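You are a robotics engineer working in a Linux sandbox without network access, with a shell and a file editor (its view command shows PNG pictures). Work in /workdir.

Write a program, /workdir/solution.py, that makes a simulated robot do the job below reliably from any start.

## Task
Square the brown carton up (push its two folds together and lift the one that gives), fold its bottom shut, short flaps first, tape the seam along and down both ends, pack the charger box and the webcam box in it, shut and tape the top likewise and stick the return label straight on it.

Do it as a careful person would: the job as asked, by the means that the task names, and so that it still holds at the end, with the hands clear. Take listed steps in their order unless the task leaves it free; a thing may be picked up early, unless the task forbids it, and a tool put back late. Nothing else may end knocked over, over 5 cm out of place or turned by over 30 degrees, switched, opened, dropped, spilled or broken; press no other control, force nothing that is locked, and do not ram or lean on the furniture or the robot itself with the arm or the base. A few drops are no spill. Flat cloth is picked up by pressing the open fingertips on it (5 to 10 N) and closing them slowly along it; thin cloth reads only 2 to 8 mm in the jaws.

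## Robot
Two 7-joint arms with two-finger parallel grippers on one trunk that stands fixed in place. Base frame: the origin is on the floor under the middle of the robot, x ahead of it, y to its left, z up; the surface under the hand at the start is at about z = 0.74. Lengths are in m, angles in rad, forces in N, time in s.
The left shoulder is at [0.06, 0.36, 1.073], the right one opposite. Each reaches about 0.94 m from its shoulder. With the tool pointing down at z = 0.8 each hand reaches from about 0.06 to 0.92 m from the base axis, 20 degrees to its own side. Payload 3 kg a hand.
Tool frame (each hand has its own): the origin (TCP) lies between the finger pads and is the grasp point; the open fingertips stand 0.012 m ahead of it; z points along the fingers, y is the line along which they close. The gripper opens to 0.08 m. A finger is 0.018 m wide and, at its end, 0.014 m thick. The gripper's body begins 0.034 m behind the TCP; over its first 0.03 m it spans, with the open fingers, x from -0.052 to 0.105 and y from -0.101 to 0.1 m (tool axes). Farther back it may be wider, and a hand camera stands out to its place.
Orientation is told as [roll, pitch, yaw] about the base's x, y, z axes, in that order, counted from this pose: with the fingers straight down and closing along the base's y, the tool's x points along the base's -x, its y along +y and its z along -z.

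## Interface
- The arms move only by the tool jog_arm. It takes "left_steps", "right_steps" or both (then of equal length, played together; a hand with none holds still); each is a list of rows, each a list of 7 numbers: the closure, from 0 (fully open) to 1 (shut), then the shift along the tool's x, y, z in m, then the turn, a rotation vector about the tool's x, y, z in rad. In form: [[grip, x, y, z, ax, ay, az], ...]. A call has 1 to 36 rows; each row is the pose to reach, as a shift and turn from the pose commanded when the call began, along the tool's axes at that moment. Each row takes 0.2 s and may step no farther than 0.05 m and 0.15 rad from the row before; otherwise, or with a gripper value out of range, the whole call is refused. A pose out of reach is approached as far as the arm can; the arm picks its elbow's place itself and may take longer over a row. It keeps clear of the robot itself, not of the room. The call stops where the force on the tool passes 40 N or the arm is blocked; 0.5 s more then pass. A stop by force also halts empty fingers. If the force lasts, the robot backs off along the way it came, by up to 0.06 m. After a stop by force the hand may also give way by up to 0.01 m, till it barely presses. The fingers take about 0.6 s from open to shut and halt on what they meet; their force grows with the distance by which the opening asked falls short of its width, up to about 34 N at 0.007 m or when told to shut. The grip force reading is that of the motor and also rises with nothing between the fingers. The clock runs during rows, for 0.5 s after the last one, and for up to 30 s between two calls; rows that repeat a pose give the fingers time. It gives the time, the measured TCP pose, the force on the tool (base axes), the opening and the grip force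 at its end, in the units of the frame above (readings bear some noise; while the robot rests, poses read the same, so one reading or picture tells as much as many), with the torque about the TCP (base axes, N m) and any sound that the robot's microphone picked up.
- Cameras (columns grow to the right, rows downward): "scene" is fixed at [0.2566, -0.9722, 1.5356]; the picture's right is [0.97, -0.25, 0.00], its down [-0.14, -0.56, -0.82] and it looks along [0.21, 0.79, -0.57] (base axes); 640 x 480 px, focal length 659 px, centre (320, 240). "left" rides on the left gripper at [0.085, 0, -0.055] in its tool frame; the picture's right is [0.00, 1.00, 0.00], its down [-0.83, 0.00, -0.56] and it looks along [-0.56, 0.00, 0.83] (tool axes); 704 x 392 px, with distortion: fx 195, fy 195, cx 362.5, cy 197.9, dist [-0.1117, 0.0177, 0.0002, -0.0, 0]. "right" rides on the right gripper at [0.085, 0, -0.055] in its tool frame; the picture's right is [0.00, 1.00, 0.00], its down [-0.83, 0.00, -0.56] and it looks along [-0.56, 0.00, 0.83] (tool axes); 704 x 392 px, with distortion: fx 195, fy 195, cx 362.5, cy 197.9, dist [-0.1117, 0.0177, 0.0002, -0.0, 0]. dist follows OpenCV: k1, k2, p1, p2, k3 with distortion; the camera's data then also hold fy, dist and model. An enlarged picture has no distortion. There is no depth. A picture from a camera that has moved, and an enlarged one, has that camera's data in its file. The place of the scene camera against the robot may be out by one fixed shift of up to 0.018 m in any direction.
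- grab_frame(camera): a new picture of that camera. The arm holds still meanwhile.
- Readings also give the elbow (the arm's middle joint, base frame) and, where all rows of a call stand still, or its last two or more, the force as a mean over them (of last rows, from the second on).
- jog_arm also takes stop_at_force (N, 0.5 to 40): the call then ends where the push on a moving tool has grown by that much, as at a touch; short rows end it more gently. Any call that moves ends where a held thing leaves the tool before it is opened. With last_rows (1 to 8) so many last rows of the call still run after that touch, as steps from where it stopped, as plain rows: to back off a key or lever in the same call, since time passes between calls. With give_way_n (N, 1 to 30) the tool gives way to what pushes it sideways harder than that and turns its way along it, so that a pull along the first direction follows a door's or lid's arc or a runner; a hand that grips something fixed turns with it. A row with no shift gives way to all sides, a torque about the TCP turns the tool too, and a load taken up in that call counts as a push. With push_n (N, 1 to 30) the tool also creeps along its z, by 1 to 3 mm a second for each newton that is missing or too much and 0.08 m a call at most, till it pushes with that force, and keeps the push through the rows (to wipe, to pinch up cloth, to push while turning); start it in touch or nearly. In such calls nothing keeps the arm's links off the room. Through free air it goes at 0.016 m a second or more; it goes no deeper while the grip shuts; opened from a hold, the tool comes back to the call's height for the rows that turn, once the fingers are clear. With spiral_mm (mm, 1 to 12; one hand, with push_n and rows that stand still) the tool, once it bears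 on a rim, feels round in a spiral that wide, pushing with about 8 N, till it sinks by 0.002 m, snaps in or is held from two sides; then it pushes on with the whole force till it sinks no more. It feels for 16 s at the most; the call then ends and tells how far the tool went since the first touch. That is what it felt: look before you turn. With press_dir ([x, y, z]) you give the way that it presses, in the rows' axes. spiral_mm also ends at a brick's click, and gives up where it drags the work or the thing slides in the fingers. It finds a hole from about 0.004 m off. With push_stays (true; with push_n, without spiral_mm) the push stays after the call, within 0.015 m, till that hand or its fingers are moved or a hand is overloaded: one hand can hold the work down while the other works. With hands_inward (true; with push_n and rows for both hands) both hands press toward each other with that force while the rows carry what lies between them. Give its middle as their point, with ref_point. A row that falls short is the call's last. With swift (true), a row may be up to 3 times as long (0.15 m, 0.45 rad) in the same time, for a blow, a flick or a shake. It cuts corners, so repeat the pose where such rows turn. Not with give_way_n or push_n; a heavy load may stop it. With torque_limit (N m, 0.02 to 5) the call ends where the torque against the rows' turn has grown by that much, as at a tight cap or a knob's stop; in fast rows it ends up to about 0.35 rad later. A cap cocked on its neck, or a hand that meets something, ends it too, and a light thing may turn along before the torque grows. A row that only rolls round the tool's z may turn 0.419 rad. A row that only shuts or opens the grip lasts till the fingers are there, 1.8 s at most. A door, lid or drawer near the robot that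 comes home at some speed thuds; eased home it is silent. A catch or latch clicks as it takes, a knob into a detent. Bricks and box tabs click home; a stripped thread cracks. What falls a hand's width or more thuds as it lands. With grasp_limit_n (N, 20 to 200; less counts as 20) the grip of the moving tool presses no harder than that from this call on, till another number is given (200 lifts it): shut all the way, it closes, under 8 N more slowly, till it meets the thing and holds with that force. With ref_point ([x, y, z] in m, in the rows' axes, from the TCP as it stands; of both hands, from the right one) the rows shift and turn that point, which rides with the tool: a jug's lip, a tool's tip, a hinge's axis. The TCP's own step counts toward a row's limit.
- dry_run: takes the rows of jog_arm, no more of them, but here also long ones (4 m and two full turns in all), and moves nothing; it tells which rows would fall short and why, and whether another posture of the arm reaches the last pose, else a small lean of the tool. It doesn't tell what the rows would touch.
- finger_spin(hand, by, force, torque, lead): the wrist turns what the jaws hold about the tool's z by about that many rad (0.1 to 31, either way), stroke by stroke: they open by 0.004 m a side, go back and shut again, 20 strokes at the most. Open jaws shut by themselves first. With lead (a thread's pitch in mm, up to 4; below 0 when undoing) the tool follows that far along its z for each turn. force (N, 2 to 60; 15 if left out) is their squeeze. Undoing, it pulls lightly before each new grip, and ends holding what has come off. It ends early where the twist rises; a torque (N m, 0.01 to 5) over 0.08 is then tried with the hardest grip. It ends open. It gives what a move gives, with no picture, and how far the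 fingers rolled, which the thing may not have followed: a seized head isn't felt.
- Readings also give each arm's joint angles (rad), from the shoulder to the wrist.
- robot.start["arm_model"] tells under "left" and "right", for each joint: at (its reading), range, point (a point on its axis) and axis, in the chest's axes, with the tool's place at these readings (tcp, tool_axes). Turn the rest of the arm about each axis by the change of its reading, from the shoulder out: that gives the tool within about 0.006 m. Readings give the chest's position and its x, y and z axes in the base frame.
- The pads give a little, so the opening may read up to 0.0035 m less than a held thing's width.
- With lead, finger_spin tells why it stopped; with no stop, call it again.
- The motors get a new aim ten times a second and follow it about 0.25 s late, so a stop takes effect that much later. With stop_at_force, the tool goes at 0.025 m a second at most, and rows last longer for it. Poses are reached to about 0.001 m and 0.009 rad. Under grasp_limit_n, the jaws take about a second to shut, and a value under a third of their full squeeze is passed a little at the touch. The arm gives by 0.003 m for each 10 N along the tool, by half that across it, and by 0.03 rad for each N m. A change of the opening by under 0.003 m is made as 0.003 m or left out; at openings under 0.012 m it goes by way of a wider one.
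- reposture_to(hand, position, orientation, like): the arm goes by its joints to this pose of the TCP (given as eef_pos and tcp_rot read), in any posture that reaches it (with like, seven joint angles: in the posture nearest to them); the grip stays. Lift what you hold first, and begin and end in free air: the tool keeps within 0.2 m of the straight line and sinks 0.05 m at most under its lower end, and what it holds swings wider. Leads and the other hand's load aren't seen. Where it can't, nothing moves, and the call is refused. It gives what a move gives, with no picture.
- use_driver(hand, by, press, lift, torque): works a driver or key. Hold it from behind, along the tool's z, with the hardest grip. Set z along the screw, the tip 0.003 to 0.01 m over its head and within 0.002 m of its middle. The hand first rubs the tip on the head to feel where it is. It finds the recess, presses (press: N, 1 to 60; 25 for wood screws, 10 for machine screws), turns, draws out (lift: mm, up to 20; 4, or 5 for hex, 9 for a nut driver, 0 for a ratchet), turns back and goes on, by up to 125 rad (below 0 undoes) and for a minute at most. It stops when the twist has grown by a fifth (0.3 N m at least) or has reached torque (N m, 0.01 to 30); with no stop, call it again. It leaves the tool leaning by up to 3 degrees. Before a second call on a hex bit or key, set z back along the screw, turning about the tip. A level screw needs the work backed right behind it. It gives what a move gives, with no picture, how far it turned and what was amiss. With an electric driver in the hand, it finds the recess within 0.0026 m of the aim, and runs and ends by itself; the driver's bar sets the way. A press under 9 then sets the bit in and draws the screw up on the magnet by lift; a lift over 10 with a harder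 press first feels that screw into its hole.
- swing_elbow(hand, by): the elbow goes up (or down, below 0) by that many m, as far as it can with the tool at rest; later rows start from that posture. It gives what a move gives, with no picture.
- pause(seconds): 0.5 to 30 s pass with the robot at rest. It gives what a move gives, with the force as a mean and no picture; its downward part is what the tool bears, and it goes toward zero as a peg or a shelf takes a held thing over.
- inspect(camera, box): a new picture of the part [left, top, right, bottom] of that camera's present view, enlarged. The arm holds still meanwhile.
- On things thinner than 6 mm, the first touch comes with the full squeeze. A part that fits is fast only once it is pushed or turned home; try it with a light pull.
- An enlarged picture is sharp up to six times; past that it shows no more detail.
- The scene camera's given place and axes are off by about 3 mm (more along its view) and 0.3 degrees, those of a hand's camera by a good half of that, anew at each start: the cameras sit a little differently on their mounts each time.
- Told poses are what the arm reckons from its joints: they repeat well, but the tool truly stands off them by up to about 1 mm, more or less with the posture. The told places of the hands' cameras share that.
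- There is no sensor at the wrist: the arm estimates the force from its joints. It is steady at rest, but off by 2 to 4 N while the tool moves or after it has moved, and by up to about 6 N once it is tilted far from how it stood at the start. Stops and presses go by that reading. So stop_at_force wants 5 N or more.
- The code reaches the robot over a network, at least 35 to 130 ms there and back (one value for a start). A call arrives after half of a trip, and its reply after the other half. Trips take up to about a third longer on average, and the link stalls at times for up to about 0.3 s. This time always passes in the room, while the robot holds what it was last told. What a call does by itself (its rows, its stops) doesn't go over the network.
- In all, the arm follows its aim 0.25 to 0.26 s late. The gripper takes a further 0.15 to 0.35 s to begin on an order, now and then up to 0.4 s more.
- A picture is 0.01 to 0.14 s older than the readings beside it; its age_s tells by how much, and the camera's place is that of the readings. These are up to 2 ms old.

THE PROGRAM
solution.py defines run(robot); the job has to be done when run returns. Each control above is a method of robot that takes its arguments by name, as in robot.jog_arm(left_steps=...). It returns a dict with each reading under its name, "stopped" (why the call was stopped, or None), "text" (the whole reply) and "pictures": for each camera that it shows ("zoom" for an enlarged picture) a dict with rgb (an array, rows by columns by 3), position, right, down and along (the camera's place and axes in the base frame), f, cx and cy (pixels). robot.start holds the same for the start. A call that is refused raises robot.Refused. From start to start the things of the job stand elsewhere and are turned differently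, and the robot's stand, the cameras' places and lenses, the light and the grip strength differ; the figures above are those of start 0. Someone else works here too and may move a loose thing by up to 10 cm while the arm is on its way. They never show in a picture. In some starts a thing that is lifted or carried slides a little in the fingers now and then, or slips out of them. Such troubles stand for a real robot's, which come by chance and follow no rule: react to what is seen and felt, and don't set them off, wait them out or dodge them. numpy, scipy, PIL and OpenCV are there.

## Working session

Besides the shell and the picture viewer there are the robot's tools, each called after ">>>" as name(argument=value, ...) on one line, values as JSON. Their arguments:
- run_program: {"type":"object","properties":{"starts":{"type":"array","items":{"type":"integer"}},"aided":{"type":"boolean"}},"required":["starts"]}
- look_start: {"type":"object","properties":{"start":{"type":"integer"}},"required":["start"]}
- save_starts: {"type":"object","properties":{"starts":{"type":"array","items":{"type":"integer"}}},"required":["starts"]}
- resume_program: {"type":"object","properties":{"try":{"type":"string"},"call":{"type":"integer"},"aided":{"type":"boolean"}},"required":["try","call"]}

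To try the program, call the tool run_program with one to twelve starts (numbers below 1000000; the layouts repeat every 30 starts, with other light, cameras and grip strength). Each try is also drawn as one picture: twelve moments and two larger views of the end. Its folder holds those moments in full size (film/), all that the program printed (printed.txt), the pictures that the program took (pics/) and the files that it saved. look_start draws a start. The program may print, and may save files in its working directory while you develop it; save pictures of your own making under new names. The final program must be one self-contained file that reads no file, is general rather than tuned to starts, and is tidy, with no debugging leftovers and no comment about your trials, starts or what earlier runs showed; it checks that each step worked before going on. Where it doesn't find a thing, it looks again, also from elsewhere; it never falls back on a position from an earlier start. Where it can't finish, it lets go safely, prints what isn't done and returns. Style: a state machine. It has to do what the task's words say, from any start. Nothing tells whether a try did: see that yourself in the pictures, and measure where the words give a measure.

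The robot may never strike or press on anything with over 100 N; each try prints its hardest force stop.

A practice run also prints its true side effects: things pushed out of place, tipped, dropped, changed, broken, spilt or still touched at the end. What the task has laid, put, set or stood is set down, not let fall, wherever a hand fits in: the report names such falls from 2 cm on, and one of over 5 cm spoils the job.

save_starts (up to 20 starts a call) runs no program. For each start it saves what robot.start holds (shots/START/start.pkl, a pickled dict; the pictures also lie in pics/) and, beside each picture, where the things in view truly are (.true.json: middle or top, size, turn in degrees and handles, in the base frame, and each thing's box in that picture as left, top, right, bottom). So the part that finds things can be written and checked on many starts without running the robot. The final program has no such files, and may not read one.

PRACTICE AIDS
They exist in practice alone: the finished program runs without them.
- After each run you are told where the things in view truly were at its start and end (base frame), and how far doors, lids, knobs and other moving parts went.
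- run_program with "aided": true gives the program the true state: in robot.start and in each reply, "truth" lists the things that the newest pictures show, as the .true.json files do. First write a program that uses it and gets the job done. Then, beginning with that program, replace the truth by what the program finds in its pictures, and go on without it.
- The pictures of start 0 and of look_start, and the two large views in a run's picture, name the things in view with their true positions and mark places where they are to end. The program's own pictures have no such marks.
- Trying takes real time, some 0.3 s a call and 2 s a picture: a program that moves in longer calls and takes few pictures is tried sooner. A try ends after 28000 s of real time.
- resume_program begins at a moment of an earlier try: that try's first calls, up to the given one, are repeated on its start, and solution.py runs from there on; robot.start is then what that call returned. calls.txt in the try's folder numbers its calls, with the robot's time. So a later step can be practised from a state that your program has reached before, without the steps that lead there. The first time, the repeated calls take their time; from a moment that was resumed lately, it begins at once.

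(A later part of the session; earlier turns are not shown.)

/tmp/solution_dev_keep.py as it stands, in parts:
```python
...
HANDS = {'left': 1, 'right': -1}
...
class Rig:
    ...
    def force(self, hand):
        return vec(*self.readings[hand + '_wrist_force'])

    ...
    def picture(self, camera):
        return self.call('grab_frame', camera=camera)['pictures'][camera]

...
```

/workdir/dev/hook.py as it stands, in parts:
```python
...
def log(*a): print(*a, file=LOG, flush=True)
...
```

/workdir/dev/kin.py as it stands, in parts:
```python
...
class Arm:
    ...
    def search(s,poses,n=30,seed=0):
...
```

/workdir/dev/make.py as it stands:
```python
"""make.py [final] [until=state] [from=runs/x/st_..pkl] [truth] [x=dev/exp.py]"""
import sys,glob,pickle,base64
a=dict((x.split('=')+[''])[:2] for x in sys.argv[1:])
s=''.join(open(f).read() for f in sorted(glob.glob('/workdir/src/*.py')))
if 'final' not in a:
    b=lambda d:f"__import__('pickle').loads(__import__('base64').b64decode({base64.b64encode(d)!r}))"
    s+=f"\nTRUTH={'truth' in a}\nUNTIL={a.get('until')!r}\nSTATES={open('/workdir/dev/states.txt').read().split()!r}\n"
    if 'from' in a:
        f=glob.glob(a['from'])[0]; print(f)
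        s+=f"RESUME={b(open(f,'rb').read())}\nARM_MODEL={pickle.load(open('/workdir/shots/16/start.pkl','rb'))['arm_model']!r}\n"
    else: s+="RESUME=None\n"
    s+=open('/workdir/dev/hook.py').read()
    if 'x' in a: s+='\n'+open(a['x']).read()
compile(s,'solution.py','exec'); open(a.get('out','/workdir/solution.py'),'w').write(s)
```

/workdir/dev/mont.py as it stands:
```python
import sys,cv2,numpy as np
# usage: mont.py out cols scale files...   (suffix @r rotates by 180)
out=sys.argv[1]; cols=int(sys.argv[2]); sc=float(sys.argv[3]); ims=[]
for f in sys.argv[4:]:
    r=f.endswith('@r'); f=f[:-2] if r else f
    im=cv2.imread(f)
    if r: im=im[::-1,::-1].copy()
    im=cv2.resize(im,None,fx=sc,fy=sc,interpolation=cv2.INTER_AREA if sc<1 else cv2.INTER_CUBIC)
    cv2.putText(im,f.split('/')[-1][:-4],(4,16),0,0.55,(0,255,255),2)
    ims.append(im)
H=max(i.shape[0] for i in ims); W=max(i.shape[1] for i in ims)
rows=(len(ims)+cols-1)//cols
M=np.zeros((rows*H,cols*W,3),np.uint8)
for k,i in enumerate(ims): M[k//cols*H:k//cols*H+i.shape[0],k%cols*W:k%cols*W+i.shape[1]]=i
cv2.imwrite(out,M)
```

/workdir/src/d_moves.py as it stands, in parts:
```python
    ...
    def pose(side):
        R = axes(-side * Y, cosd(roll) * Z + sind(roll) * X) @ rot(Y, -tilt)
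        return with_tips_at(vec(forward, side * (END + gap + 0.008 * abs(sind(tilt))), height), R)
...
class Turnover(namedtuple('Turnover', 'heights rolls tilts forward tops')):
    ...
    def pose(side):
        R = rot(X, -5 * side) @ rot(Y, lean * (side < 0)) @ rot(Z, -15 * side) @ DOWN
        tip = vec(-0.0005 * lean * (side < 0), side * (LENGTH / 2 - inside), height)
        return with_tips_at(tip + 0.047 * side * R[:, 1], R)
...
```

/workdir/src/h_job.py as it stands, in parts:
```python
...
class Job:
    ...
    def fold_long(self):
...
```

```bash
cd /workdir; tail -25 dev/hook.py; ls runs/093_start810018/st_* | tr '\n' ' '; cat > dev/exp.py <<'E'
def experiment(job):
    rig = job.rig
    for cam in ('left', 'right', 'scene'):
        rig.picture(cam)
    for hand in HANDS:
        print(hand, rig.pose(hand).p, rig.force(hand))
E
cat dev/redo.py
```

```text
    if isinstance(v, tuple) and v and isinstance(v[0], str) and v[0] == 'POSE': return Pose(v[1], v[2])
    if isinstance(v, dict): return {k: unplain(x) for k, x in v.items()}
    return v
NAMES = {id(FLAT_CARTON): (0, 'FLAT_CARTON')}
def _named(f):
    def g(*a):
        s = f(*a); NAMES[id(s)] = (s, f'{f.__name__}{a!r}'.replace('np.float64', '')); return s
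    return g
standing, lying = _named(standing), _named(lying)
for _n in STATES:
    if hasattr(Job, _n): wrap_state(_n)
def run(robot):
    t0 = time.time()
    if RESUME: robot.start['arm_model'] = ARM_MODEL
    job = Job(robot); state = job.survey
    if RESUME:
        m = unplain(RESUME)
        if 'to_do' in m['job']: m['job']['done'] = set(STEPS) - set(m['job'].pop('to_do'))
        vars(job).update(m['job']); vars(job.world).update(m['world']); job.rig.closure = m['closure']; job.rig.aim = m['aim'] or job.rig.aim
        job.world.shapes['carton'] = eval(m['carton']); state = getattr(job, m['state'])
    try:
        (globals()['experiment'](job) if 'experiment' in globals() else job.run(state))
    except Exception as e:
        log(traceback.format_exc()); print(N[0], CUR[0], 'EXC', repr(e)[:200])
    print('end', N[0], CUR[0], f'{time.time() - t0:.0f}s')
runs/093_start810018/st_372_free_box.pkl runs/093_start810018/st_382_take_box.pkl runs/093_start810018/st_392_stow_box.pkl runs/093_start810018/st_399_check_box.pkl runs/093_start810018/st_408_free_box.pkl runs/093_start810018/st_408_take_box.pkl runs/093_start810018/st_420_stow_box.pkl runs/093_start810018/st_423_check_box.pkl runs/093_start810018/st_431_free_box.pkl runs/093_start810018/st_443_take_box.pkl runs/093_start810018/st_451_check_box.pkl runs/093_start810018/st_459_free_box.pkl runs/093_start810018/st_471_take_box.pkl runs/093_start810018/st_483_stow_box.pkl runs/093_start810018/st_489_check_box.pkl runs/093_start810018/st_496_fold_short.pkl runs/093_start810018/st_509_fold_long.pkl runs/093_start810018/st_527_fold_long.pkl runs/093_start810018/st_543_take_gun.pkl runs/093_start810018/st_563_check_grip.pkl runs/093_start810018/st_574_tape.pkl runs/093_start810018/st_643_put_gun_back.pkl runs/093_start810018/st_658_check_tape.pkl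 runs/093_start810018/st_669_take_label.pkl runs/093_start810018/st_689_stick_label.pkl runs/093_start810018/st_723_check_label.pkl """redo.py st_file call -> /tmp/st.pkl (same memory, later call, measured aim)"""
import sys,pickle,os
m=pickle.load(open(sys.argv[1],'rb')); m['call']=int(sys.argv[2]); m['aim']=None
out=os.path.dirname(sys.argv[1])+f'/xx_{sys.argv[2]}.pkl'; pickle.dump(m,open(out,'wb')); print(out)
```

```bash
cd /workdir; python dev/redo.py runs/093_start810018/st_509_fold_long.pkl 524; python dev/make.py from='runs/093_start810018/xx_524.pkl' x=dev/exp.py
```

```text
runs/093_start810018/xx_524.pkl
runs/093_start810018/xx_524.pkl
```

>>> resume_program(try="runs/093_start810018", call=524)

```text
start 810018: the program ran to its end; ended at 944 s after 3 calls; force stops 0; side effects: return carton back top is still touched; return carton front top is still touched; webcam box was dropped, not set down; webcam box was let fall 18 cm into its place; picture: runs/094_start810018/film.png
truly, at the start (base frame, m): brown carton middle [0.42, -0.055, 0.742], turned -90.0 degrees; charger box middle [0.329, 0.205, 0.758], turned -96.0 degrees; brown carton inside top [0.375, -0.055, 0.818], turned -90.0 degrees; webcam box middle [0.437, 0.236, 0.76], turned -172.0 degrees; return label middle [0.6, 0.185, 0.815], turned -90.0 degrees; carton leaflet middle [0.709, -0.13, 0.882], turned -90.0 degrees; brown carton back top flap middle [0.509, -0.205, 0.751], turned to 0.0 degrees (shut 90.0, open 0.0); brown carton right top flap middle [0.505, -0.24, 0.744], turned to -0.0 degrees (shut 90.0, open 0.0); brown carton front top flap middle [0.509, -0.055, 0.742], turned to 0.0 degrees (shut 90.0, open 0.0); brown carton back wall middle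 [0.42, -0.205, 0.751], turned to 178.0 degrees (shut 90.0, open 0.0); brown carton left top flap middle [0.505, -0.02, 0.748], turned to 0.0 degrees (shut 90.0, open 0.0); brown carton right wall middle [0.42, -0.24, 0.744], turned to 2.0 degrees (shut 90.0, open 0.0); brown carton left wall middle [0.42, -0.02, 0.748], turned to 2.0 degrees (shut 90.0, open 0.0); label feeder middle [0.626, 0.185, 0.777], turned -90.0 degrees; brown carton back bottom flap middle [0.331, -0.205, 0.751], turned to 0.0 degrees (shut 90.0, open 0.0); red tape gun middle [0.454, -0.426, 0.769], turned 2.0 degrees
truly, at the end (base frame, m): brown carton middle [0.472, -0.054, 0.792], turned -108.0 degrees; return label middle [0.6, 0.185, 0.815], turned -90.0 degrees; brown carton back top flap middle [0.36, -0.025, 0.843], turned to 90.4 degrees (shut 90.0, open 0.0); brown carton front top flap middle [0.436, -0.043, 0.843], turned to 90.3 degrees (shut 90.0, open 0.0); brown carton back wall middle [0.324, -0.013, 0.792], turned to 92.5 degrees (shut 90.0, open 0.0); brown carton right top flap middle [0.374, -0.103, 0.837], turned to 93.4 degrees (shut 90.0, open 0.0); brown carton left top flap middle [0.422, 0.036, 0.839], turned to 90.8 degrees (shut 90.0, open 0.0); brown carton back bottom flap middle [0.36, -0.025, 0.742], turned to 90.0 degrees (shut 90.0, open 0.0); brown carton front bottom flap middle [0.436, -0.043, 0.742], turned to 90.0 degrees (shut 90.0, open 0.0); brown carton right wall middle [0.363, -0.14, 0.792], turned to 87.5 degrees (shut 90.0, open 0.0); carton leaflet middle [0.709, -0.13, 0.882], turned -90.0 degrees; label feeder middle [0.626, 0.185, 0.777], turned -90.0 degrees; red tape gun middle [0.452, -0.458, 0.769], turned 4.0 degrees
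truly, parts that move: brown carton back top flap turns from 90 (shut) to 0 (open) degrees: 0 at the start, -51 to 90.4 on the way, 90.4 at the end; brown carton right top flap turns from 90 (shut) to 0 (open) degrees: -0 at the start, -0.1 to 153.8 on the way, 93.4 at the end; brown carton front top flap turns from 90 (shut) to 0 (open) degrees: 0 at the start, -51 to 90.3 on the way, 90.3 at the end; brown carton back wall turns from 90 (shut) to 0 (open) degrees: 178 at the start, 92.5 to 178 on the way, 92.5 at the end; brown carton left top flap turns from 90 (shut) to 0 (open) degrees: 0 at the start, -0.1 to 147.4 on the way, 90.8 at the end; brown carton right wall turns from 90 (shut) to 0 (open) degrees: 2 at the start, 2 to 87.5 on the way, 87.5 at the end; brown carton left wall turns from 90 (shut) to 0 (open) degrees: 2 at the start, 2 to 87.5 on the way, 87.5 at the end; brown carton back bottom flap turns from 90 (shut) to 0 (open) degrees: 0 at the start, 0 to 90 on the way, 90 at the end
left [ 0.443 -0.05   0.859] [-3.5  2.8  9.1]
right [ 0.355 -0.02   0.859] [ 5.  -0.7 13. ]
end 527 None 3s
```

```bash
cd /workdir; ls -t runs/094*/pics | head; python dev/mont.py /tmp/m.png 2 1 $(ls runs/094*/pics/*.png | tail -3)
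```

```text
577_left.json
577_left.png
578_right.json
578_right.png
579_scene.json
579_scene.png
```

```bash
cd /workdir; python - <<'E'
import glob,re
for f in sorted(glob.glob('runs/0[6-9]*/log.txt')):
    st=None
    for l in open(f):
        m=re.search(r'== (\w+)',l)
        if m: st=m.group(1)
        if 'left the tool' in l and 'jog' in l: print(f.split('/')[1],st,l.strip()[:12],re.search(r'stopped in row \d+ \(\w+',l).group(0) if 'stopped in row' in l else l[-80:])
E
ls runs | grep -c "^0[6-9]"
```

```text
067_start53 take_box [425] jog L  stopped in row 6 (left
070_start73 take_box [375] jog L  stopped in row 4 (left
076_start300016 take_box [344] jog L  stopped in row 3 (left
076_start300020 take_gun [164] jog R  stopped in row 4 (right
076_start300022 take_gun [163] jog R  stopped in row 4 (right
076_start300024 stow_box [355] jog L  stopped in row 5 (left
079_start420012 take_gun [476] jog R  stopped in row 4 (right
079_start420023 take_gun [158] jog R  stopped in row 5 (right
079_start420029 take_box [394] jog L  stopped in row 7 (left
081_start420023 take_box [434] jog L  stopped in row 6 (left
081_start420023 take_box [475] jog L  stopped in row 7 (left
082_start420023 stow_box [477] jog L  stopped in row 8 (left
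083_start600010 take_box [386] jog L  stopped in row 7 (left
083_start600026 take_box [392] jog L  stopped in row 3 (left
083_start600026 put_gun_back [597] jog R  stopped in row 4 (right
090_start720009 take_gun [479] jog R  stopped in row 8 (right
090_start810017 take_box [360] jog L  stopped in row 4 (left
090_start810017 take_box [382] jog L  stopped in row 3 (left
092_start810006 take_box [354] jog L  stopped in row 3 (left
092_start810009 take_box [410] jog L  stopped in row 7 (left
093_start810018 stow_box [421] jog L  stopped in row 6 (left
122
```

```bash
cd /workdir; python - <<'E'
import glob,re
for f in sorted(glob.glob('runs/09[0-3]*/log.txt'))+sorted(glob.glob('runs/087*/log.txt')):
    t=open(f).read()
    out=[]
    for m in re.finditer(r'== fold_long.*?(?=\] == )',t,re.S):
        s=m.group(0); ex=re.findall(r'ex=\[\s*(-?\d+)\.\s+(-?\d+)\.',s)
        if ex and int(ex[0][0])<-20:
            fz=re.findall(r'jog LR FL\[[^\]]*, (-?[\d.]+)\] FR\[[^\]]*, (-?[\d.]+)\] w 0.0 ',s)
            out.append((ex[0],ex[-1],fz[2:4]))
    print(f.split('/')[1][-6:],out)
E
```

```text
720009 [(('-52', '-51'), ('63', '57'), [('6.7', '9.9'), ('9.5', '20.3')])]
810001 [(('-51', '-51'), ('55', '54'), [('6.4', '5.8'), ('8.4', '11.4')])]
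810002 [(('-52', '-52'), ('55', '56'), [('5.7', '8.2'), ('8.3', '17.6')])]
810004 [(('-54', '-52'), ('58', '57'), [('7.9', '9.2'), ('10.5', '13.6')])]
810005 [(('-53', '-52'), ('58', '59'), [('9.0', '6.0'), ('13.3', '14.4')])]
810010 [(('-51', '-51'), ('55', '55'), [('7.9', '6.0'), ('9.1', '12.1')])]
810013 [(('-52', '-52'), ('56', '56'), [('6.4', '7.3'), ('9.4', '14.3')])]
810015 [(('-52', '-52'), ('56', '57'), [('6.6', '5.7'), ('10.4', '13.5')])]
810017 [(('-51', '-50'), ('56', '56'), [('6.0', '5.4'), ('10.4', '13.2')])]
810019 [(('-51', '-49'), ('62', '56'), [('5.7', '8.9'), ('8.8', '15.9')])]
810023 []
810027 [(('-51', '-50'), ('63', '56'), [('9.4', '9.1'), ('12.9', '15.0')])]
810023 [(('-51', '-50'), ('55', '55'), [('7.4', '7.5'), ('10.4', '12.3')])]
810000 [(('-52', '-51'), ('57', '56'), [('4.6', '8.1'), ('7.7', '15.6')])]
810003 [(('-52', '-51'), ('63', '57'), [('7.0', '5.0'), ('10.7', '14.0')])]
810006 [(('-53', '-53'), ('57', '57'), [('7.2', '5.7'), ('9.5', '14.6')])]
810007 [(('-52', '-51'), ('56', '57'), [('5.9', '7.4'), ('8.1', '13.5')])]
810008 [(('-51', '-51'), ('55', '55'), [('9.3', '8.1'), ('11.9', '15.6')])]
810009 [(('-53', '-52'), ('62', '57'), [('6.0', '8.4'), ('8.6', '16.6')])]
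810011 [(('-51', '-51'), ('56', '57'), [('8.9', '5.6'), ('13.0', '13.8')])]
810012 [(('-52', '-52'), ('56', '56'), [('2.7', '9.2'), ('8.6', '15.4')])]
810014 [(('-52', '-51'), ('62', '57'), [('6.1', '5.0'), ('8.4', '14.6')])]
810016 [(('-51', '-51'), ('63', '56'), [('4.4', '7.6'), ('10.7', '15.0')])]
810018 []
810020 [(('-50', '-50'), ('54', '56'), [('7.8', '8.9'), ('10.7', '16.5')])]
810018 [(('-52', '-53'), ('-52', '-53'), [('6.1', '5.8'), ('7.8', '6.6')]), (('-47', '-49'), ('57', '56'), [('2.8', '2.0'), ('11.6', '15.1')])]
720003 [(('-52', '-52'), ('57', '58'), [('7.5', '5.6'), ('11.8', '12.8')])]
720009 []
720012 [(('-52', '-51'), ('57', '57'), [('5.8', '6.9'), ('9.2', '16.3')])]
720013 [(('-53', '-52'), ('58', '58'), [('7.6', '7.5'), ('9.6', '13.3')])]
720016 [(('-51', '-52'), ('58', '57'), [('8.6', '8.1'), ('11.2', '14.0')])]
720020 [(('-53', '-50'), ('55', '56'), [('8.0', '9.0'), ('10.5', '16.0')])]
720021 [(('-52', '-51'), ('55', '57'), [('8.5', '6.8'), ('10.8', '14.0')])]
720022 [(('-53', '-52'), ('56', '58'), [('6.0', '4.0'), ('8.0', '10.8')])]
720024 [(('-52', '-51'), ('55', '57'), [('7.3', '8.6'), ('9.8', '13.6')])]
720025 [(('-52', '-52'), ('57', '57'), [('7.2', '4.8'), ('11.0', '14.7')])]
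720028 [(('-51', '-50'), ('55', '55'), [('4.9', '8.7'), ('7.5', '14.7')])]
720029 [(('-51', '-51'), ('54', '56'), [('7.6', '7.2'), ('10.1', '14.4')])]
```

```bash
cd /workdir; python dev/make.py
```

```text
(no output)
```

>>> run_program(starts=[810021,810022,810024,810025,810026,810028,810029,900018,900009,900013,900023,900020])

```text
start 810021: the program ran to its end; ended at 1172 s after 647 calls; force stops 0; side effects: none; picture: runs/095_start810021/film.png
truly, at the start (base frame, m): brown carton middle [0.526, -0.121, 0.742], turned -108.0 degrees; charger box middle [0.474, 0.13, 0.758], turned 64.0 degrees; brown carton inside top [0.483, -0.107, 0.818], turned -108.0 degrees; webcam box middle [0.606, 0.099, 0.76], turned 172.0 degrees; return label middle [0.747, 0.12, 0.815], turned -82.0 degrees; brown carton back top flap middle [0.565, -0.291, 0.751], turned to 0.0 degrees (shut 90.0, open 0.0); brown carton right top flap middle [0.551, -0.323, 0.744], turned to -0.0 degrees (shut 90.0, open 0.0); brown carton back wall middle [0.48, -0.264, 0.751], turned to 178.0 degrees (shut 90.0, open 0.0); carton leaflet middle [0.811, -0.186, 0.882], turned -91.0 degrees; brown carton front top flap middle [0.611, -0.148, 0.742], turned to 0.0 degrees (shut 90.0, open 0.0); brown carton right wall middle [0.47, -0.297, 0.744], turned to 2.0 degrees (shut 90.0, open 0.0); brown carton left top flap middle [0.618, -0.113, 0.748], turned to 0.0 degrees (shut 90.0, open 0.0); label feeder middle [0.772, 0.124, 0.777], turned -82.0 degrees; brown carton left wall middle [0.537, -0.087, 0.748], turned to 2.0 degrees (shut 90.0, open 0.0); red tape gun middle [0.539, -0.466, 0.769], turned -2.0 degrees; brown carton back bottom flap middle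 [0.396, -0.237, 0.751], turned to 0.0 degrees (shut 90.0, open 0.0)
truly, at the end (base frame, m): brown carton middle [0.52, -0.28, 0.792], turned -110.0 degrees; return label middle [0.471, -0.267, 0.846], turned 159.0 degrees; brown carton right top flap middle [0.42, -0.325, 0.838], turned to 92.2 degrees (shut 90.0, open 0.0); brown carton front top flap middle [0.484, -0.267, 0.844], turned to 88.4 degrees (shut 90.0, open 0.0); brown carton right wall middle [0.408, -0.362, 0.792], turned to 87.6 degrees (shut 90.0, open 0.0); brown carton back top flap middle [0.409, -0.246, 0.843], turned to 89.6 degrees (shut 90.0, open 0.0); red tape gun middle [0.537, -0.483, 0.769], turned 0.0 degrees; brown carton left top flap middle [0.473, -0.188, 0.839], turned to 89.7 degrees (shut 90.0, open 0.0); brown carton back wall middle [0.373, -0.233, 0.792], turned to 92.4 degrees (shut 90.0, open 0.0)
truly, parts that move: brown carton back top flap turns from 90 (shut) to 0 (open) degrees: 0 at the start, -87.9 to 90.3 on the way, 89.6 at the end; brown carton right top flap turns from 90 (shut) to 0 (open) degrees: -0 at the start, -0.1 to 152.1 on the way, 92.2 at the end; brown carton back wall turns from 90 (shut) to 0 (open) degrees: 178 at the start, 45 to 178 on the way, 92.4 at the end; brown carton front top flap turns from 90 (shut) to 0 (open) degrees: 0 at the start, -87.6 to 90.3 on the way, 88.4 at the end; brown carton right wall turns from 90 (shut) to 0 (open) degrees: 2 at the start, 2 to 135 on the way, 87.6 at the end; brown carton left top flap turns from 90 (shut) to 0 (open) degrees: 0 at the start, -0.1 to 146.1 on the way, 89.7 at the end; brown carton left wall turns from 90 (shut) to 0 (open) degrees: 2 at the start, 2 to 135 on the way, 87.6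 at the end; brown carton back bottom flap turns from 90 (shut) to 0 (open) degrees: 0 at the start, -1.9 to 90.5 on the way, 90 at the end
Done.
end 647 check_label 947s

start 810022: the program ran to its end; ended at 1118 s after 622 calls; force stops 0; side effects: none; picture: runs/095_start810022/film.png
truly, at the start (base frame, m): brown carton middle [0.457, -0.123, 0.742], turned -84.0 degrees; charger box middle [0.402, 0.109, 0.758], turned 91.0 degrees; brown carton inside top [0.413, -0.128, 0.818], turned -84.0 degrees; webcam box middle [0.529, 0.135, 0.76], turned 156.0 degrees; return label middle [0.646, 0.116, 0.815], turned -94.0 degrees; label feeder middle [0.672, 0.114, 0.777], turned -94.0 degrees; brown carton back top flap middle [0.56, -0.264, 0.751], turned to 0.0 degrees (shut 90.0, open 0.0); carton leaflet middle [0.759, -0.18, 0.882], turned -90.0 degrees; brown carton right top flap middle [0.56, -0.299, 0.744], turned to -0.0 degrees (shut 90.0, open 0.0); red tape gun middle [0.498, -0.464, 0.769], turned -6.0 degrees; brown carton back wall middle [0.472, -0.273, 0.751], turned to 178.0 degrees (shut 90.0, open 0.0); brown carton right wall middle [0.476, -0.308, 0.744], turned to 2.0 degrees (shut 90.0, open 0.0); brown carton left top flap middle [0.538, -0.08, 0.748], turned to 0.0 degrees (shut 90.0, open 0.0); brown carton left wall middle [0.454, -0.088, 0.748], turned to 2.0 degrees (shut 90.0, open 0.0); brown carton right bottom flap middle [0.391, -0.316, 0.744], turned to -0.0 degrees (shut 90.0, open 0.0); brown carton back bottom flap middle [0.384, -0.281, 0.751], turned to 0.0 degrees (shut 90.0, open 0.0)
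truly, at the end (base frame, m): brown carton middle [0.522, -0.248, 0.792], turned -108.0 degrees; return label middle [0.474, -0.239, 0.845], turned 162.0 degrees; brown carton right top flap middle [0.424, -0.297, 0.838], turned to 91.4 degrees (shut 90.0, open 0.0); brown carton right wall middle [0.413, -0.334, 0.792], turned to 87.5 degrees (shut 90.0, open 0.0); brown carton front top flap middle [0.486, -0.236, 0.843], turned to 90.3 degrees (shut 90.0, open 0.0); brown carton back top flap middle [0.41, -0.218, 0.843], turned to 90.1 degrees (shut 90.0, open 0.0); red tape gun middle [0.498, -0.464, 0.769], turned -4.0 degrees
truly, parts that move: brown carton back top flap turns from 90 (shut) to 0 (open) degrees: 0 at the start, -87.3 to 90.3 on the way, 90.1 at the end; brown carton right top flap turns from 90 (shut) to 0 (open) degrees: -0 at the start, -0 to 150.8 on the way, 91.4 at the end; brown carton back wall turns from 90 (shut) to 0 (open) degrees: 178 at the start, 46.1 to 178 on the way, 92.5 at the end; brown carton right wall turns from 90 (shut) to 0 (open) degrees: 2 at the start, 2 to 133.9 on the way, 87.5 at the end; brown carton left top flap turns from 90 (shut) to 0 (open) degrees: 0 at the start, -0.1 to 147.6 on the way, 90 at the end; brown carton left wall turns from 90 (shut) to 0 (open) degrees: 2 at the start, 2 to 133.9 on the way, 87.5 at the end; brown carton right bottom flap turns from 90 (shut) to 0 (open) degrees: -0 at the start, -0 to 160.2 on the way, 94.2 at the end; brown carton back bottom flap turns from 90 (shut) to 0 (open) degrees: 0 at the start, -2.2 to 90.5 on the way, 90 at the end
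Done.
end 622 check_label 898s

start 810024: the program ran to its end; ended at 1221 s after 667 calls; force stops 1, the hardest at 40 N; side effects: none; picture: runs/095_start810024/film.png
truly, at the start (base frame, m): brown carton middle [0.42, -0.053, 0.742], turned -101.0 degrees; charger box middle [0.324, 0.163, 0.758], turned -86.0 degrees; brown carton inside top [0.376, -0.045, 0.818], turned -101.0 degrees; webcam box middle [0.54, 0.144, 0.76], turned -39.0 degrees; return label middle [0.647, 0.185, 0.815], turned -86.0 degrees; label feeder middle [0.673, 0.186, 0.777], turned -86.0 degrees; brown carton back top flap middle [0.479, -0.217, 0.751], turned to 0.0 degrees (shut 90.0, open 0.0); carton leaflet middle [0.709, -0.12, 0.882], turned -91.0 degrees; brown carton right top flap middle [0.469, -0.251, 0.744], turned to -0.0 degrees (shut 90.0, open 0.0); brown carton back wall middle [0.392, -0.2, 0.751], turned to 178.0 degrees (shut 90.0, open 0.0); brown carton right wall middle [0.385, -0.235, 0.744], turned to 2.0 degrees (shut 90.0, open 0.0); brown carton front top flap middle [0.507, -0.07, 0.742], turned to 0.0 degrees (shut 90.0, open 0.0); brown carton left top flap middle [0.51, -0.034, 0.748], turned to 0.0 degrees (shut 90.0, open 0.0); red tape gun middle [0.45, -0.408, 0.769], turned -9.0 degrees; brown carton left wall middle [0.426, -0.019, 0.748], turned to 2.0 degrees (shut 90.0, open 0.0); brown carton back bottom flap middle [0.305, -0.184, 0.751], turned to 0.0 degrees (shut 90.0, open 0.0)
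truly, at the end (base frame, m): brown carton middle [0.468, -0.221, 0.792], turned -100.0 degrees; return label middle [0.419, -0.225, 0.847], turned 171.0 degrees; brown carton right top flap middle [0.378, -0.284, 0.837], turned to 93.0 degrees (shut 90.0, open 0.0); brown carton right wall middle [0.373, -0.321, 0.792], turned to 87.5 degrees (shut 90.0, open 0.0); red tape gun middle [0.445, -0.441, 0.769], turned -7.0 degrees; brown carton front top flap middle [0.431, -0.215, 0.844], turned to 88.2 degrees (shut 90.0, open 0.0); brown carton back top flap middle [0.354, -0.208, 0.843], turned to 89.6 degrees (shut 90.0, open 0.0)
truly, parts that move: brown carton back top flap turns from 90 (shut) to 0 (open) degrees: 0 at the start, -87.8 to 90.3 on the way, 89.6 at the end; brown carton right top flap turns from 90 (shut) to 0 (open) degrees: -0 at the start, -0.7 to 153.4 on the way, 93 at the end; brown carton back wall turns from 90 (shut) to 0 (open) degrees: 178 at the start, 46.3 to 178 on the way, 92.5 at the end; brown carton right wall turns from 90 (shut) to 0 (open) degrees: 2 at the start, 2 to 133.7 on the way, 87.5 at the end; brown carton front top flap turns from 90 (shut) to 0 (open) degrees: 0 at the start, -87.8 to 90.3 on the way, 88.2 at the end; brown carton left top flap turns from 90 (shut) to 0 (open) degrees: 0 at the start, -0.8 to 146.8 on the way, 89.7 at the end; brown carton left wall turns from 90 (shut) to 0 (open) degrees: 2 at the start, 2 to 133.7 on the way, 87.5 at the end; brown carton back bottom flap turns from 90 (shut) to 0 (open) degrees: 0 at the start, -2 to 90.5 on the way, 90 at the end
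394 STOP stopped in row 9 (left hand): the force on the tool passed its limit a
free_box: a move was stopped: stopped in row 9 (left hand): the force on the tool passed its limit at 40 N (the readings are from after the stop); the commanded pose is now the measured one
@ 394 Done.
end 667 check_label 1037s

start 810025: the program ran to its end; ended at 1174 s after 688 calls; force stops 3, the hardest at 40 N; side effects: none; picture: runs/095_start810025/film.png
truly, at the start (base frame, m): brown carton middle [0.37, -0.183, 0.742], turned -82.0 degrees; charger box middle [0.311, 0.069, 0.758], turned 120.0 degrees; brown carton inside top [0.325, -0.189, 0.818], turned -82.0 degrees; webcam box middle [0.489, 0.053, 0.76], turned 167.0 degrees; return label middle [0.649, 0.082, 0.815], turned -91.0 degrees; brown carton back top flap middle [0.478, -0.319, 0.751], turned to 0.0 degrees (shut 90.0, open 0.0); carton leaflet middle [0.675, -0.225, 0.882], turned -95.0 degrees; brown carton right top flap middle [0.479, -0.354, 0.744], turned to -0.0 degrees (shut 90.0, open 0.0); brown carton back wall middle [0.39, -0.331, 0.751], turned to 178.0 degrees (shut 90.0, open 0.0); brown carton right wall middle [0.395, -0.366, 0.744], turned to 2.0 degrees (shut 90.0, open 0.0); label feeder middle [0.675, 0.081, 0.777], turned -91.0 degrees; brown carton front top flap middle [0.458, -0.171, 0.742], turned to 0.0 degrees (shut 90.0, open 0.0); red tape gun middle [0.466, -0.536, 0.769], turned 0.0 degrees; brown carton left top flap middle [0.449, -0.136, 0.748], turned to 0.0 degrees (shut 90.0, open 0.0); brown carton back bottom flap middle [0.302, -0.343, 0.751], turned to 0.0 degrees (shut 90.0, open 0.0); brown carton right bottom flap middle [0.311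, -0.377, 0.744], turned to -0.0 degrees (shut 90.0, open 0.0)
truly, at the end (base frame, m): brown carton middle [0.429, -0.185, 0.792], turned -100.0 degrees; return label middle [0.382, -0.183, 0.845], turned 170.0 degrees; brown carton right top flap middle [0.338, -0.246, 0.838], turned to 92.3 degrees (shut 90.0, open 0.0); red tape gun middle [0.468, -0.536, 0.769], turned 2.0 degrees; brown carton right wall middle [0.332, -0.284, 0.792], turned to 87.4 degrees (shut 90.0, open 0.0); brown carton front top flap middle [0.391, -0.178, 0.843], turned to 90.3 degrees (shut 90.0, open 0.0)
truly, parts that move: brown carton back top flap turns from 90 (shut) to 0 (open) degrees: 0 at the start, -88.4 to 90.3 on the way, 90.1 at the end; brown carton right top flap turns from 90 (shut) to 0 (open) degrees: -0 at the start, -0.1 to 152.1 on the way, 92.3 at the end; brown carton back wall turns from 90 (shut) to 0 (open) degrees: 178 at the start, 47.5 to 178 on the way, 92.6 at the end; brown carton right wall turns from 90 (shut) to 0 (open) degrees: 2 at the start, 2 to 132.5 on the way, 87.4 at the end; brown carton front top flap turns from 90 (shut) to 0 (open) degrees: 0 at the start, -87.6 to 90.3 on the way, 90.3 at the end; brown carton left top flap turns from 90 (shut) to 0 (open) degrees: 0 at the start, -0.2 to 147.7 on the way, 90 at the end; brown carton back bottom flap turns from 90 (shut) to 0 (open) degrees: 0 at the start, -1.5 to 90.4 on the way, 90 at the end; brown carton right bottom flap turns from 90 (shut) to 0 (open) degrees: -0 at the start, -0.3 to 156.1 on the way, 91.7 at the end
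360 STOP stopped in row 5 (left hand): the force on the tool passed its limit a
free_box: a move was stopped: stopped in row 5 (left hand): the force on the tool passed its limit at 40 N (the readings are from after the stop); the commanded pose is now the measured one
@ 360 371 STOP stopped in row 10 (left hand): the force on the tool passed its limit 
free_box: a move was stopped: stopped in row 10 (left hand): the force on the tool passed its limit at 40 N (the readings are from after the stop); the commanded pose is now the measured one
@ 371 386 STOP stopped in row 5 (left hand): the force on the tool passed its limit a
free_box: a move was stopped: stopped in row 5 (left hand): the force on the tool passed its limit at 40 N (the readings are from after the stop); the commanded pose is now the measured one
@ 386 429 STOP stopped in row 1 (left hand): the held thing left the tool; the comman
take_box: a move was stopped: stopped in row 1 (left hand): the held thing left the tool; the commanded pose is now the measured one
@ 429 check_box: the webcam box is not in the carton
@ 438 Done.
end 688 check_label 915s

start 810026: the program ran to its end; ended at 1076 s after 609 calls; force stops 0; side effects: none; picture: runs/095_start810026/film.png
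truly, at the start (base frame, m): brown carton middle [0.47, -0.155, 0.742], turned -90.0 degrees; charger box middle [0.487, 0.017, 0.758], turned -157.0 degrees; brown carton inside top [0.425, -0.155, 0.818], turned -90.0 degrees; webcam box middle [0.512, 0.112, 0.76], turned 0.0 degrees; return label middle [0.65, 0.085, 0.815], turned -90.0 degrees; brown carton back wall middle [0.47, -0.305, 0.751], turned to 178.0 degrees (shut 90.0, open 0.0); brown carton back bottom flap middle [0.381, -0.305, 0.751], turned to 0.0 degrees (shut 90.0, open 0.0); brown carton right wall middle [0.47, -0.34, 0.744], turned to 2.0 degrees (shut 90.0, open 0.0); brown carton back top flap middle [0.559, -0.305, 0.751], turned to 0.0 degrees (shut 90.0, open 0.0); brown carton right bottom flap middle [0.385, -0.34, 0.744], turned to -0.0 degrees (shut 90.0, open 0.0); brown carton right top flap middle [0.555, -0.34, 0.744], turned to -0.0 degrees (shut 90.0, open 0.0); label feeder middle [0.676, 0.085, 0.777], turned -90.0 degrees; brown carton front bottom flap middle [0.381, -0.155, 0.742], turned to 0.0 degrees (shut 90.0, open 0.0); brown carton left wall middle [0.47, -0.12, 0.748], turned to 2.0 degrees (shut 90.0, open 0.0); brown carton left bottom flap middle [0.385, -0.12, 0.748], turned to 0.0 degrees (shut 90.0, open 0.0); brown carton front top flap middle [0.559, -0.155, 0.742], turned to 0.0 degrees (shut 90.0, open 0.0)
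truly, at the end (base frame, m): brown carton middle [0.462, -0.212, 0.792], turned -100.0 degrees; return label middle [0.414, -0.206, 0.845], turned 170.0 degrees; brown carton right top flap middle [0.371, -0.275, 0.839], turned to 90.2 degrees (shut 90.0, open 0.0); brown carton right wall middle [0.366, -0.312, 0.792], turned to 87.5 degrees (shut 90.0, open 0.0); brown carton front top flap middle [0.424, -0.206, 0.843], turned to 90.3 degrees (shut 90.0, open 0.0); red tape gun middle [0.506, -0.524, 0.769], turned 4.0 degrees; brown carton back top flap middle [0.347, -0.199, 0.843], turned to 90.1 degrees (shut 90.0, open 0.0)
truly, parts that move: brown carton back wall turns from 90 (shut) to 0 (open) degrees: 178 at the start, 45 to 178 on the way, 92.5 at the end; brown carton back bottom flap turns from 90 (shut) to 0 (open) degrees: 0 at the start, -2.2 to 90.4 on the way, 90 at the end; brown carton right wall turns from 90 (shut) to 0 (open) degrees: 2 at the start, 2 to 135 on the way, 87.5 at the end; brown carton back top flap turns from 90 (shut) to 0 (open) degrees: 0 at the start, -87.2 to 90.3 on the way, 90.1 at the end; brown carton right bottom flap turns from 90 (shut) to 0 (open) degrees: -0 at the start, -0.1 to 156.4 on the way, 91.9 at the end; brown carton right top flap turns from 90 (shut) to 0 (open) degrees: -0 at the start, -0.3 to 148.8 on the way, 90.2 at the end; brown carton front bottom flap turns from 90 (shut) to 0 (open) degrees: 0 at the start, -1.4 to 90.3 on the way, 90 at the end; brown carton left wall turns from 90 (shut) to 0 (open) degrees: 2 at the start, 2 to 135 on the way, 87.5 at the end
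Done.
end 609 check_label 878s

start 810028: the program ran to its end; ended at 1147 s after 647 calls; force stops 0; side effects: none; picture: runs/095_start810028/film.png
truly, at the start (base frame, m): brown carton middle [0.424, -0.115, 0.742], turned -89.0 degrees; charger box middle [0.321, 0.091, 0.758], turned -172.0 degrees; brown carton inside top [0.379, -0.116, 0.818], turned -89.0 degrees; webcam box middle [0.45, 0.134, 0.76], turned 104.0 degrees; return label middle [0.58, 0.119, 0.815], turned -99.0 degrees; carton leaflet middle [0.709, -0.18, 0.882], turned -90.0 degrees; brown carton back top flap middle [0.516, -0.263, 0.751], turned to 0.0 degrees (shut 90.0, open 0.0); brown carton right top flap middle [0.513, -0.298, 0.744], turned to -0.0 degrees (shut 90.0, open 0.0); label feeder middle [0.606, 0.116, 0.777], turned -99.0 degrees; brown carton back wall middle [0.427, -0.265, 0.751], turned to 178.0 degrees (shut 90.0, open 0.0); brown carton front top flap middle [0.513, -0.113, 0.742], turned to 0.0 degrees (shut 90.0, open 0.0); brown carton right wall middle [0.428, -0.3, 0.744], turned to 2.0 degrees (shut 90.0, open 0.0); brown carton left top flap middle [0.508, -0.078, 0.748], turned to 0.0 degrees (shut 90.0, open 0.0); red tape gun middle [0.442, -0.478, 0.769], turned -2.0 degrees; brown carton left wall middle [0.423, -0.08, 0.748], turned to 2.0 degrees (shut 90.0, open 0.0); brown carton back bottom flap middle [0.339, -0.267, 0.751], turned to 0.0 degrees (shut 90.0, open 0.0)
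truly, at the end (base frame, m): brown carton middle [0.473, -0.248, 0.792], turned -108.0 degrees; return label middle [0.428, -0.237, 0.845], turned 162.0 degrees; brown carton right top flap middle [0.375, -0.297, 0.837], turned to 93.0 degrees (shut 90.0, open 0.0); brown carton right wall middle [0.364, -0.333, 0.792], turned to 87.7 degrees (shut 90.0, open 0.0); brown carton front top flap middle [0.437, -0.236, 0.843], turned to 90.3 degrees (shut 90.0, open 0.0); red tape gun middle [0.44, -0.479, 0.769], turned 0.0 degrees; brown carton back top flap middle [0.361, -0.218, 0.843], turned to 90.1 degrees (shut 90.0, open 0.0)
truly, parts that move: brown carton back top flap turns from 90 (shut) to 0 (open) degrees: 0 at the start, -87.3 to 90.3 on the way, 90.1 at the end; brown carton right top flap turns from 90 (shut) to 0 (open) degrees: -0 at the start, -0.6 to 153.4 on the way, 93 at the end; brown carton back wall turns from 90 (shut) to 0 (open) degrees: 178 at the start, 46 to 178 on the way, 92.3 at the end; brown carton front top flap turns from 90 (shut) to 0 (open) degrees: 0 at the start, -87.9 to 90.3 on the way, 90.3 at the end; brown carton right wall turns from 90 (shut) to 0 (open) degrees: 2 at the start, 2 to 134 on the way, 87.7 at the end; brown carton left top flap turns from 90 (shut) to 0 (open) degrees: 0 at the start, -0.2 to 144.8 on the way, 90 at the end; brown carton left wall turns from 90 (shut) to 0 (open) degrees: 2 at the start, 2 to 134 on the way, 87.7 at the end; brown carton back bottom flap turns from 90 (shut) to 0 (open) degrees: 0 at the start, -2.3 to 90.5 on the way, 90 at the end
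Done.
end 647 check_label 888s

start 810029: the program ran to its end; ended at 1166 s after 662 calls; force stops 1, the hardest at 53 N; side effects: none; picture: runs/095_start810029/film.png
truly, at the start (base frame, m): brown carton middle [0.42, -0.105, 0.742], turned -90.0 degrees; charger box middle [0.335, 0.115, 0.758], turned -86.0 degrees; brown carton inside top [0.375, -0.105, 0.818], turned -90.0 degrees; webcam box middle [0.468, 0.131, 0.76], turned -57.0 degrees; return label middle [0.6, 0.135, 0.815], turned -90.0 degrees; carton leaflet middle [0.709, -0.18, 0.882], turned -90.0 degrees; label feeder middle [0.626, 0.135, 0.777], turned -90.0 degrees; brown carton back top flap middle [0.509, -0.255, 0.751], turned to 0.0 degrees (shut 90.0, open 0.0); brown carton right top flap middle [0.505, -0.29, 0.744], turned to -0.0 degrees (shut 90.0, open 0.0); brown carton front top flap middle [0.509, -0.105, 0.742], turned to 0.0 degrees (shut 90.0, open 0.0); brown carton left top flap middle [0.505, -0.07, 0.748], turned to 0.0 degrees (shut 90.0, open 0.0); brown carton back wall middle [0.42, -0.255, 0.751], turned to 178.0 degrees (shut 90.0, open 0.0); brown carton right wall middle [0.42, -0.29, 0.744], turned to 2.0 degrees (shut 90.0, open 0.0); brown carton left wall middle [0.42, -0.07, 0.748], turned to 2.0 degrees (shut 90.0, open 0.0); red tape gun middle [0.454, -0.476, 0.769], turned 2.0 degrees; brown carton back bottom flap middle [0.331, -0.255, 0.751], turned to 0.0 degrees (shut 90.0, open 0.0)
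truly, at the end (base frame, m): brown carton middle [0.465, -0.248, 0.792], turned -105.0 degrees; return label middle [0.418, -0.24, 0.845], turned 165.0 degrees; brown carton right top flap middle [0.369, -0.302, 0.837], turned to 93.3 degrees (shut 90.0, open 0.0); brown carton right wall middle [0.36, -0.339, 0.792], turned to 87.4 degrees (shut 90.0, open 0.0); brown carton front top flap middle [0.428, -0.238, 0.843], turned to 90.3 degrees (shut 90.0, open 0.0); red tape gun middle [0.452, -0.475, 0.769], turned 4.0 degrees; brown carton back top flap middle [0.352, -0.224, 0.843], turned to 90.2 degrees (shut 90.0, open 0.0)
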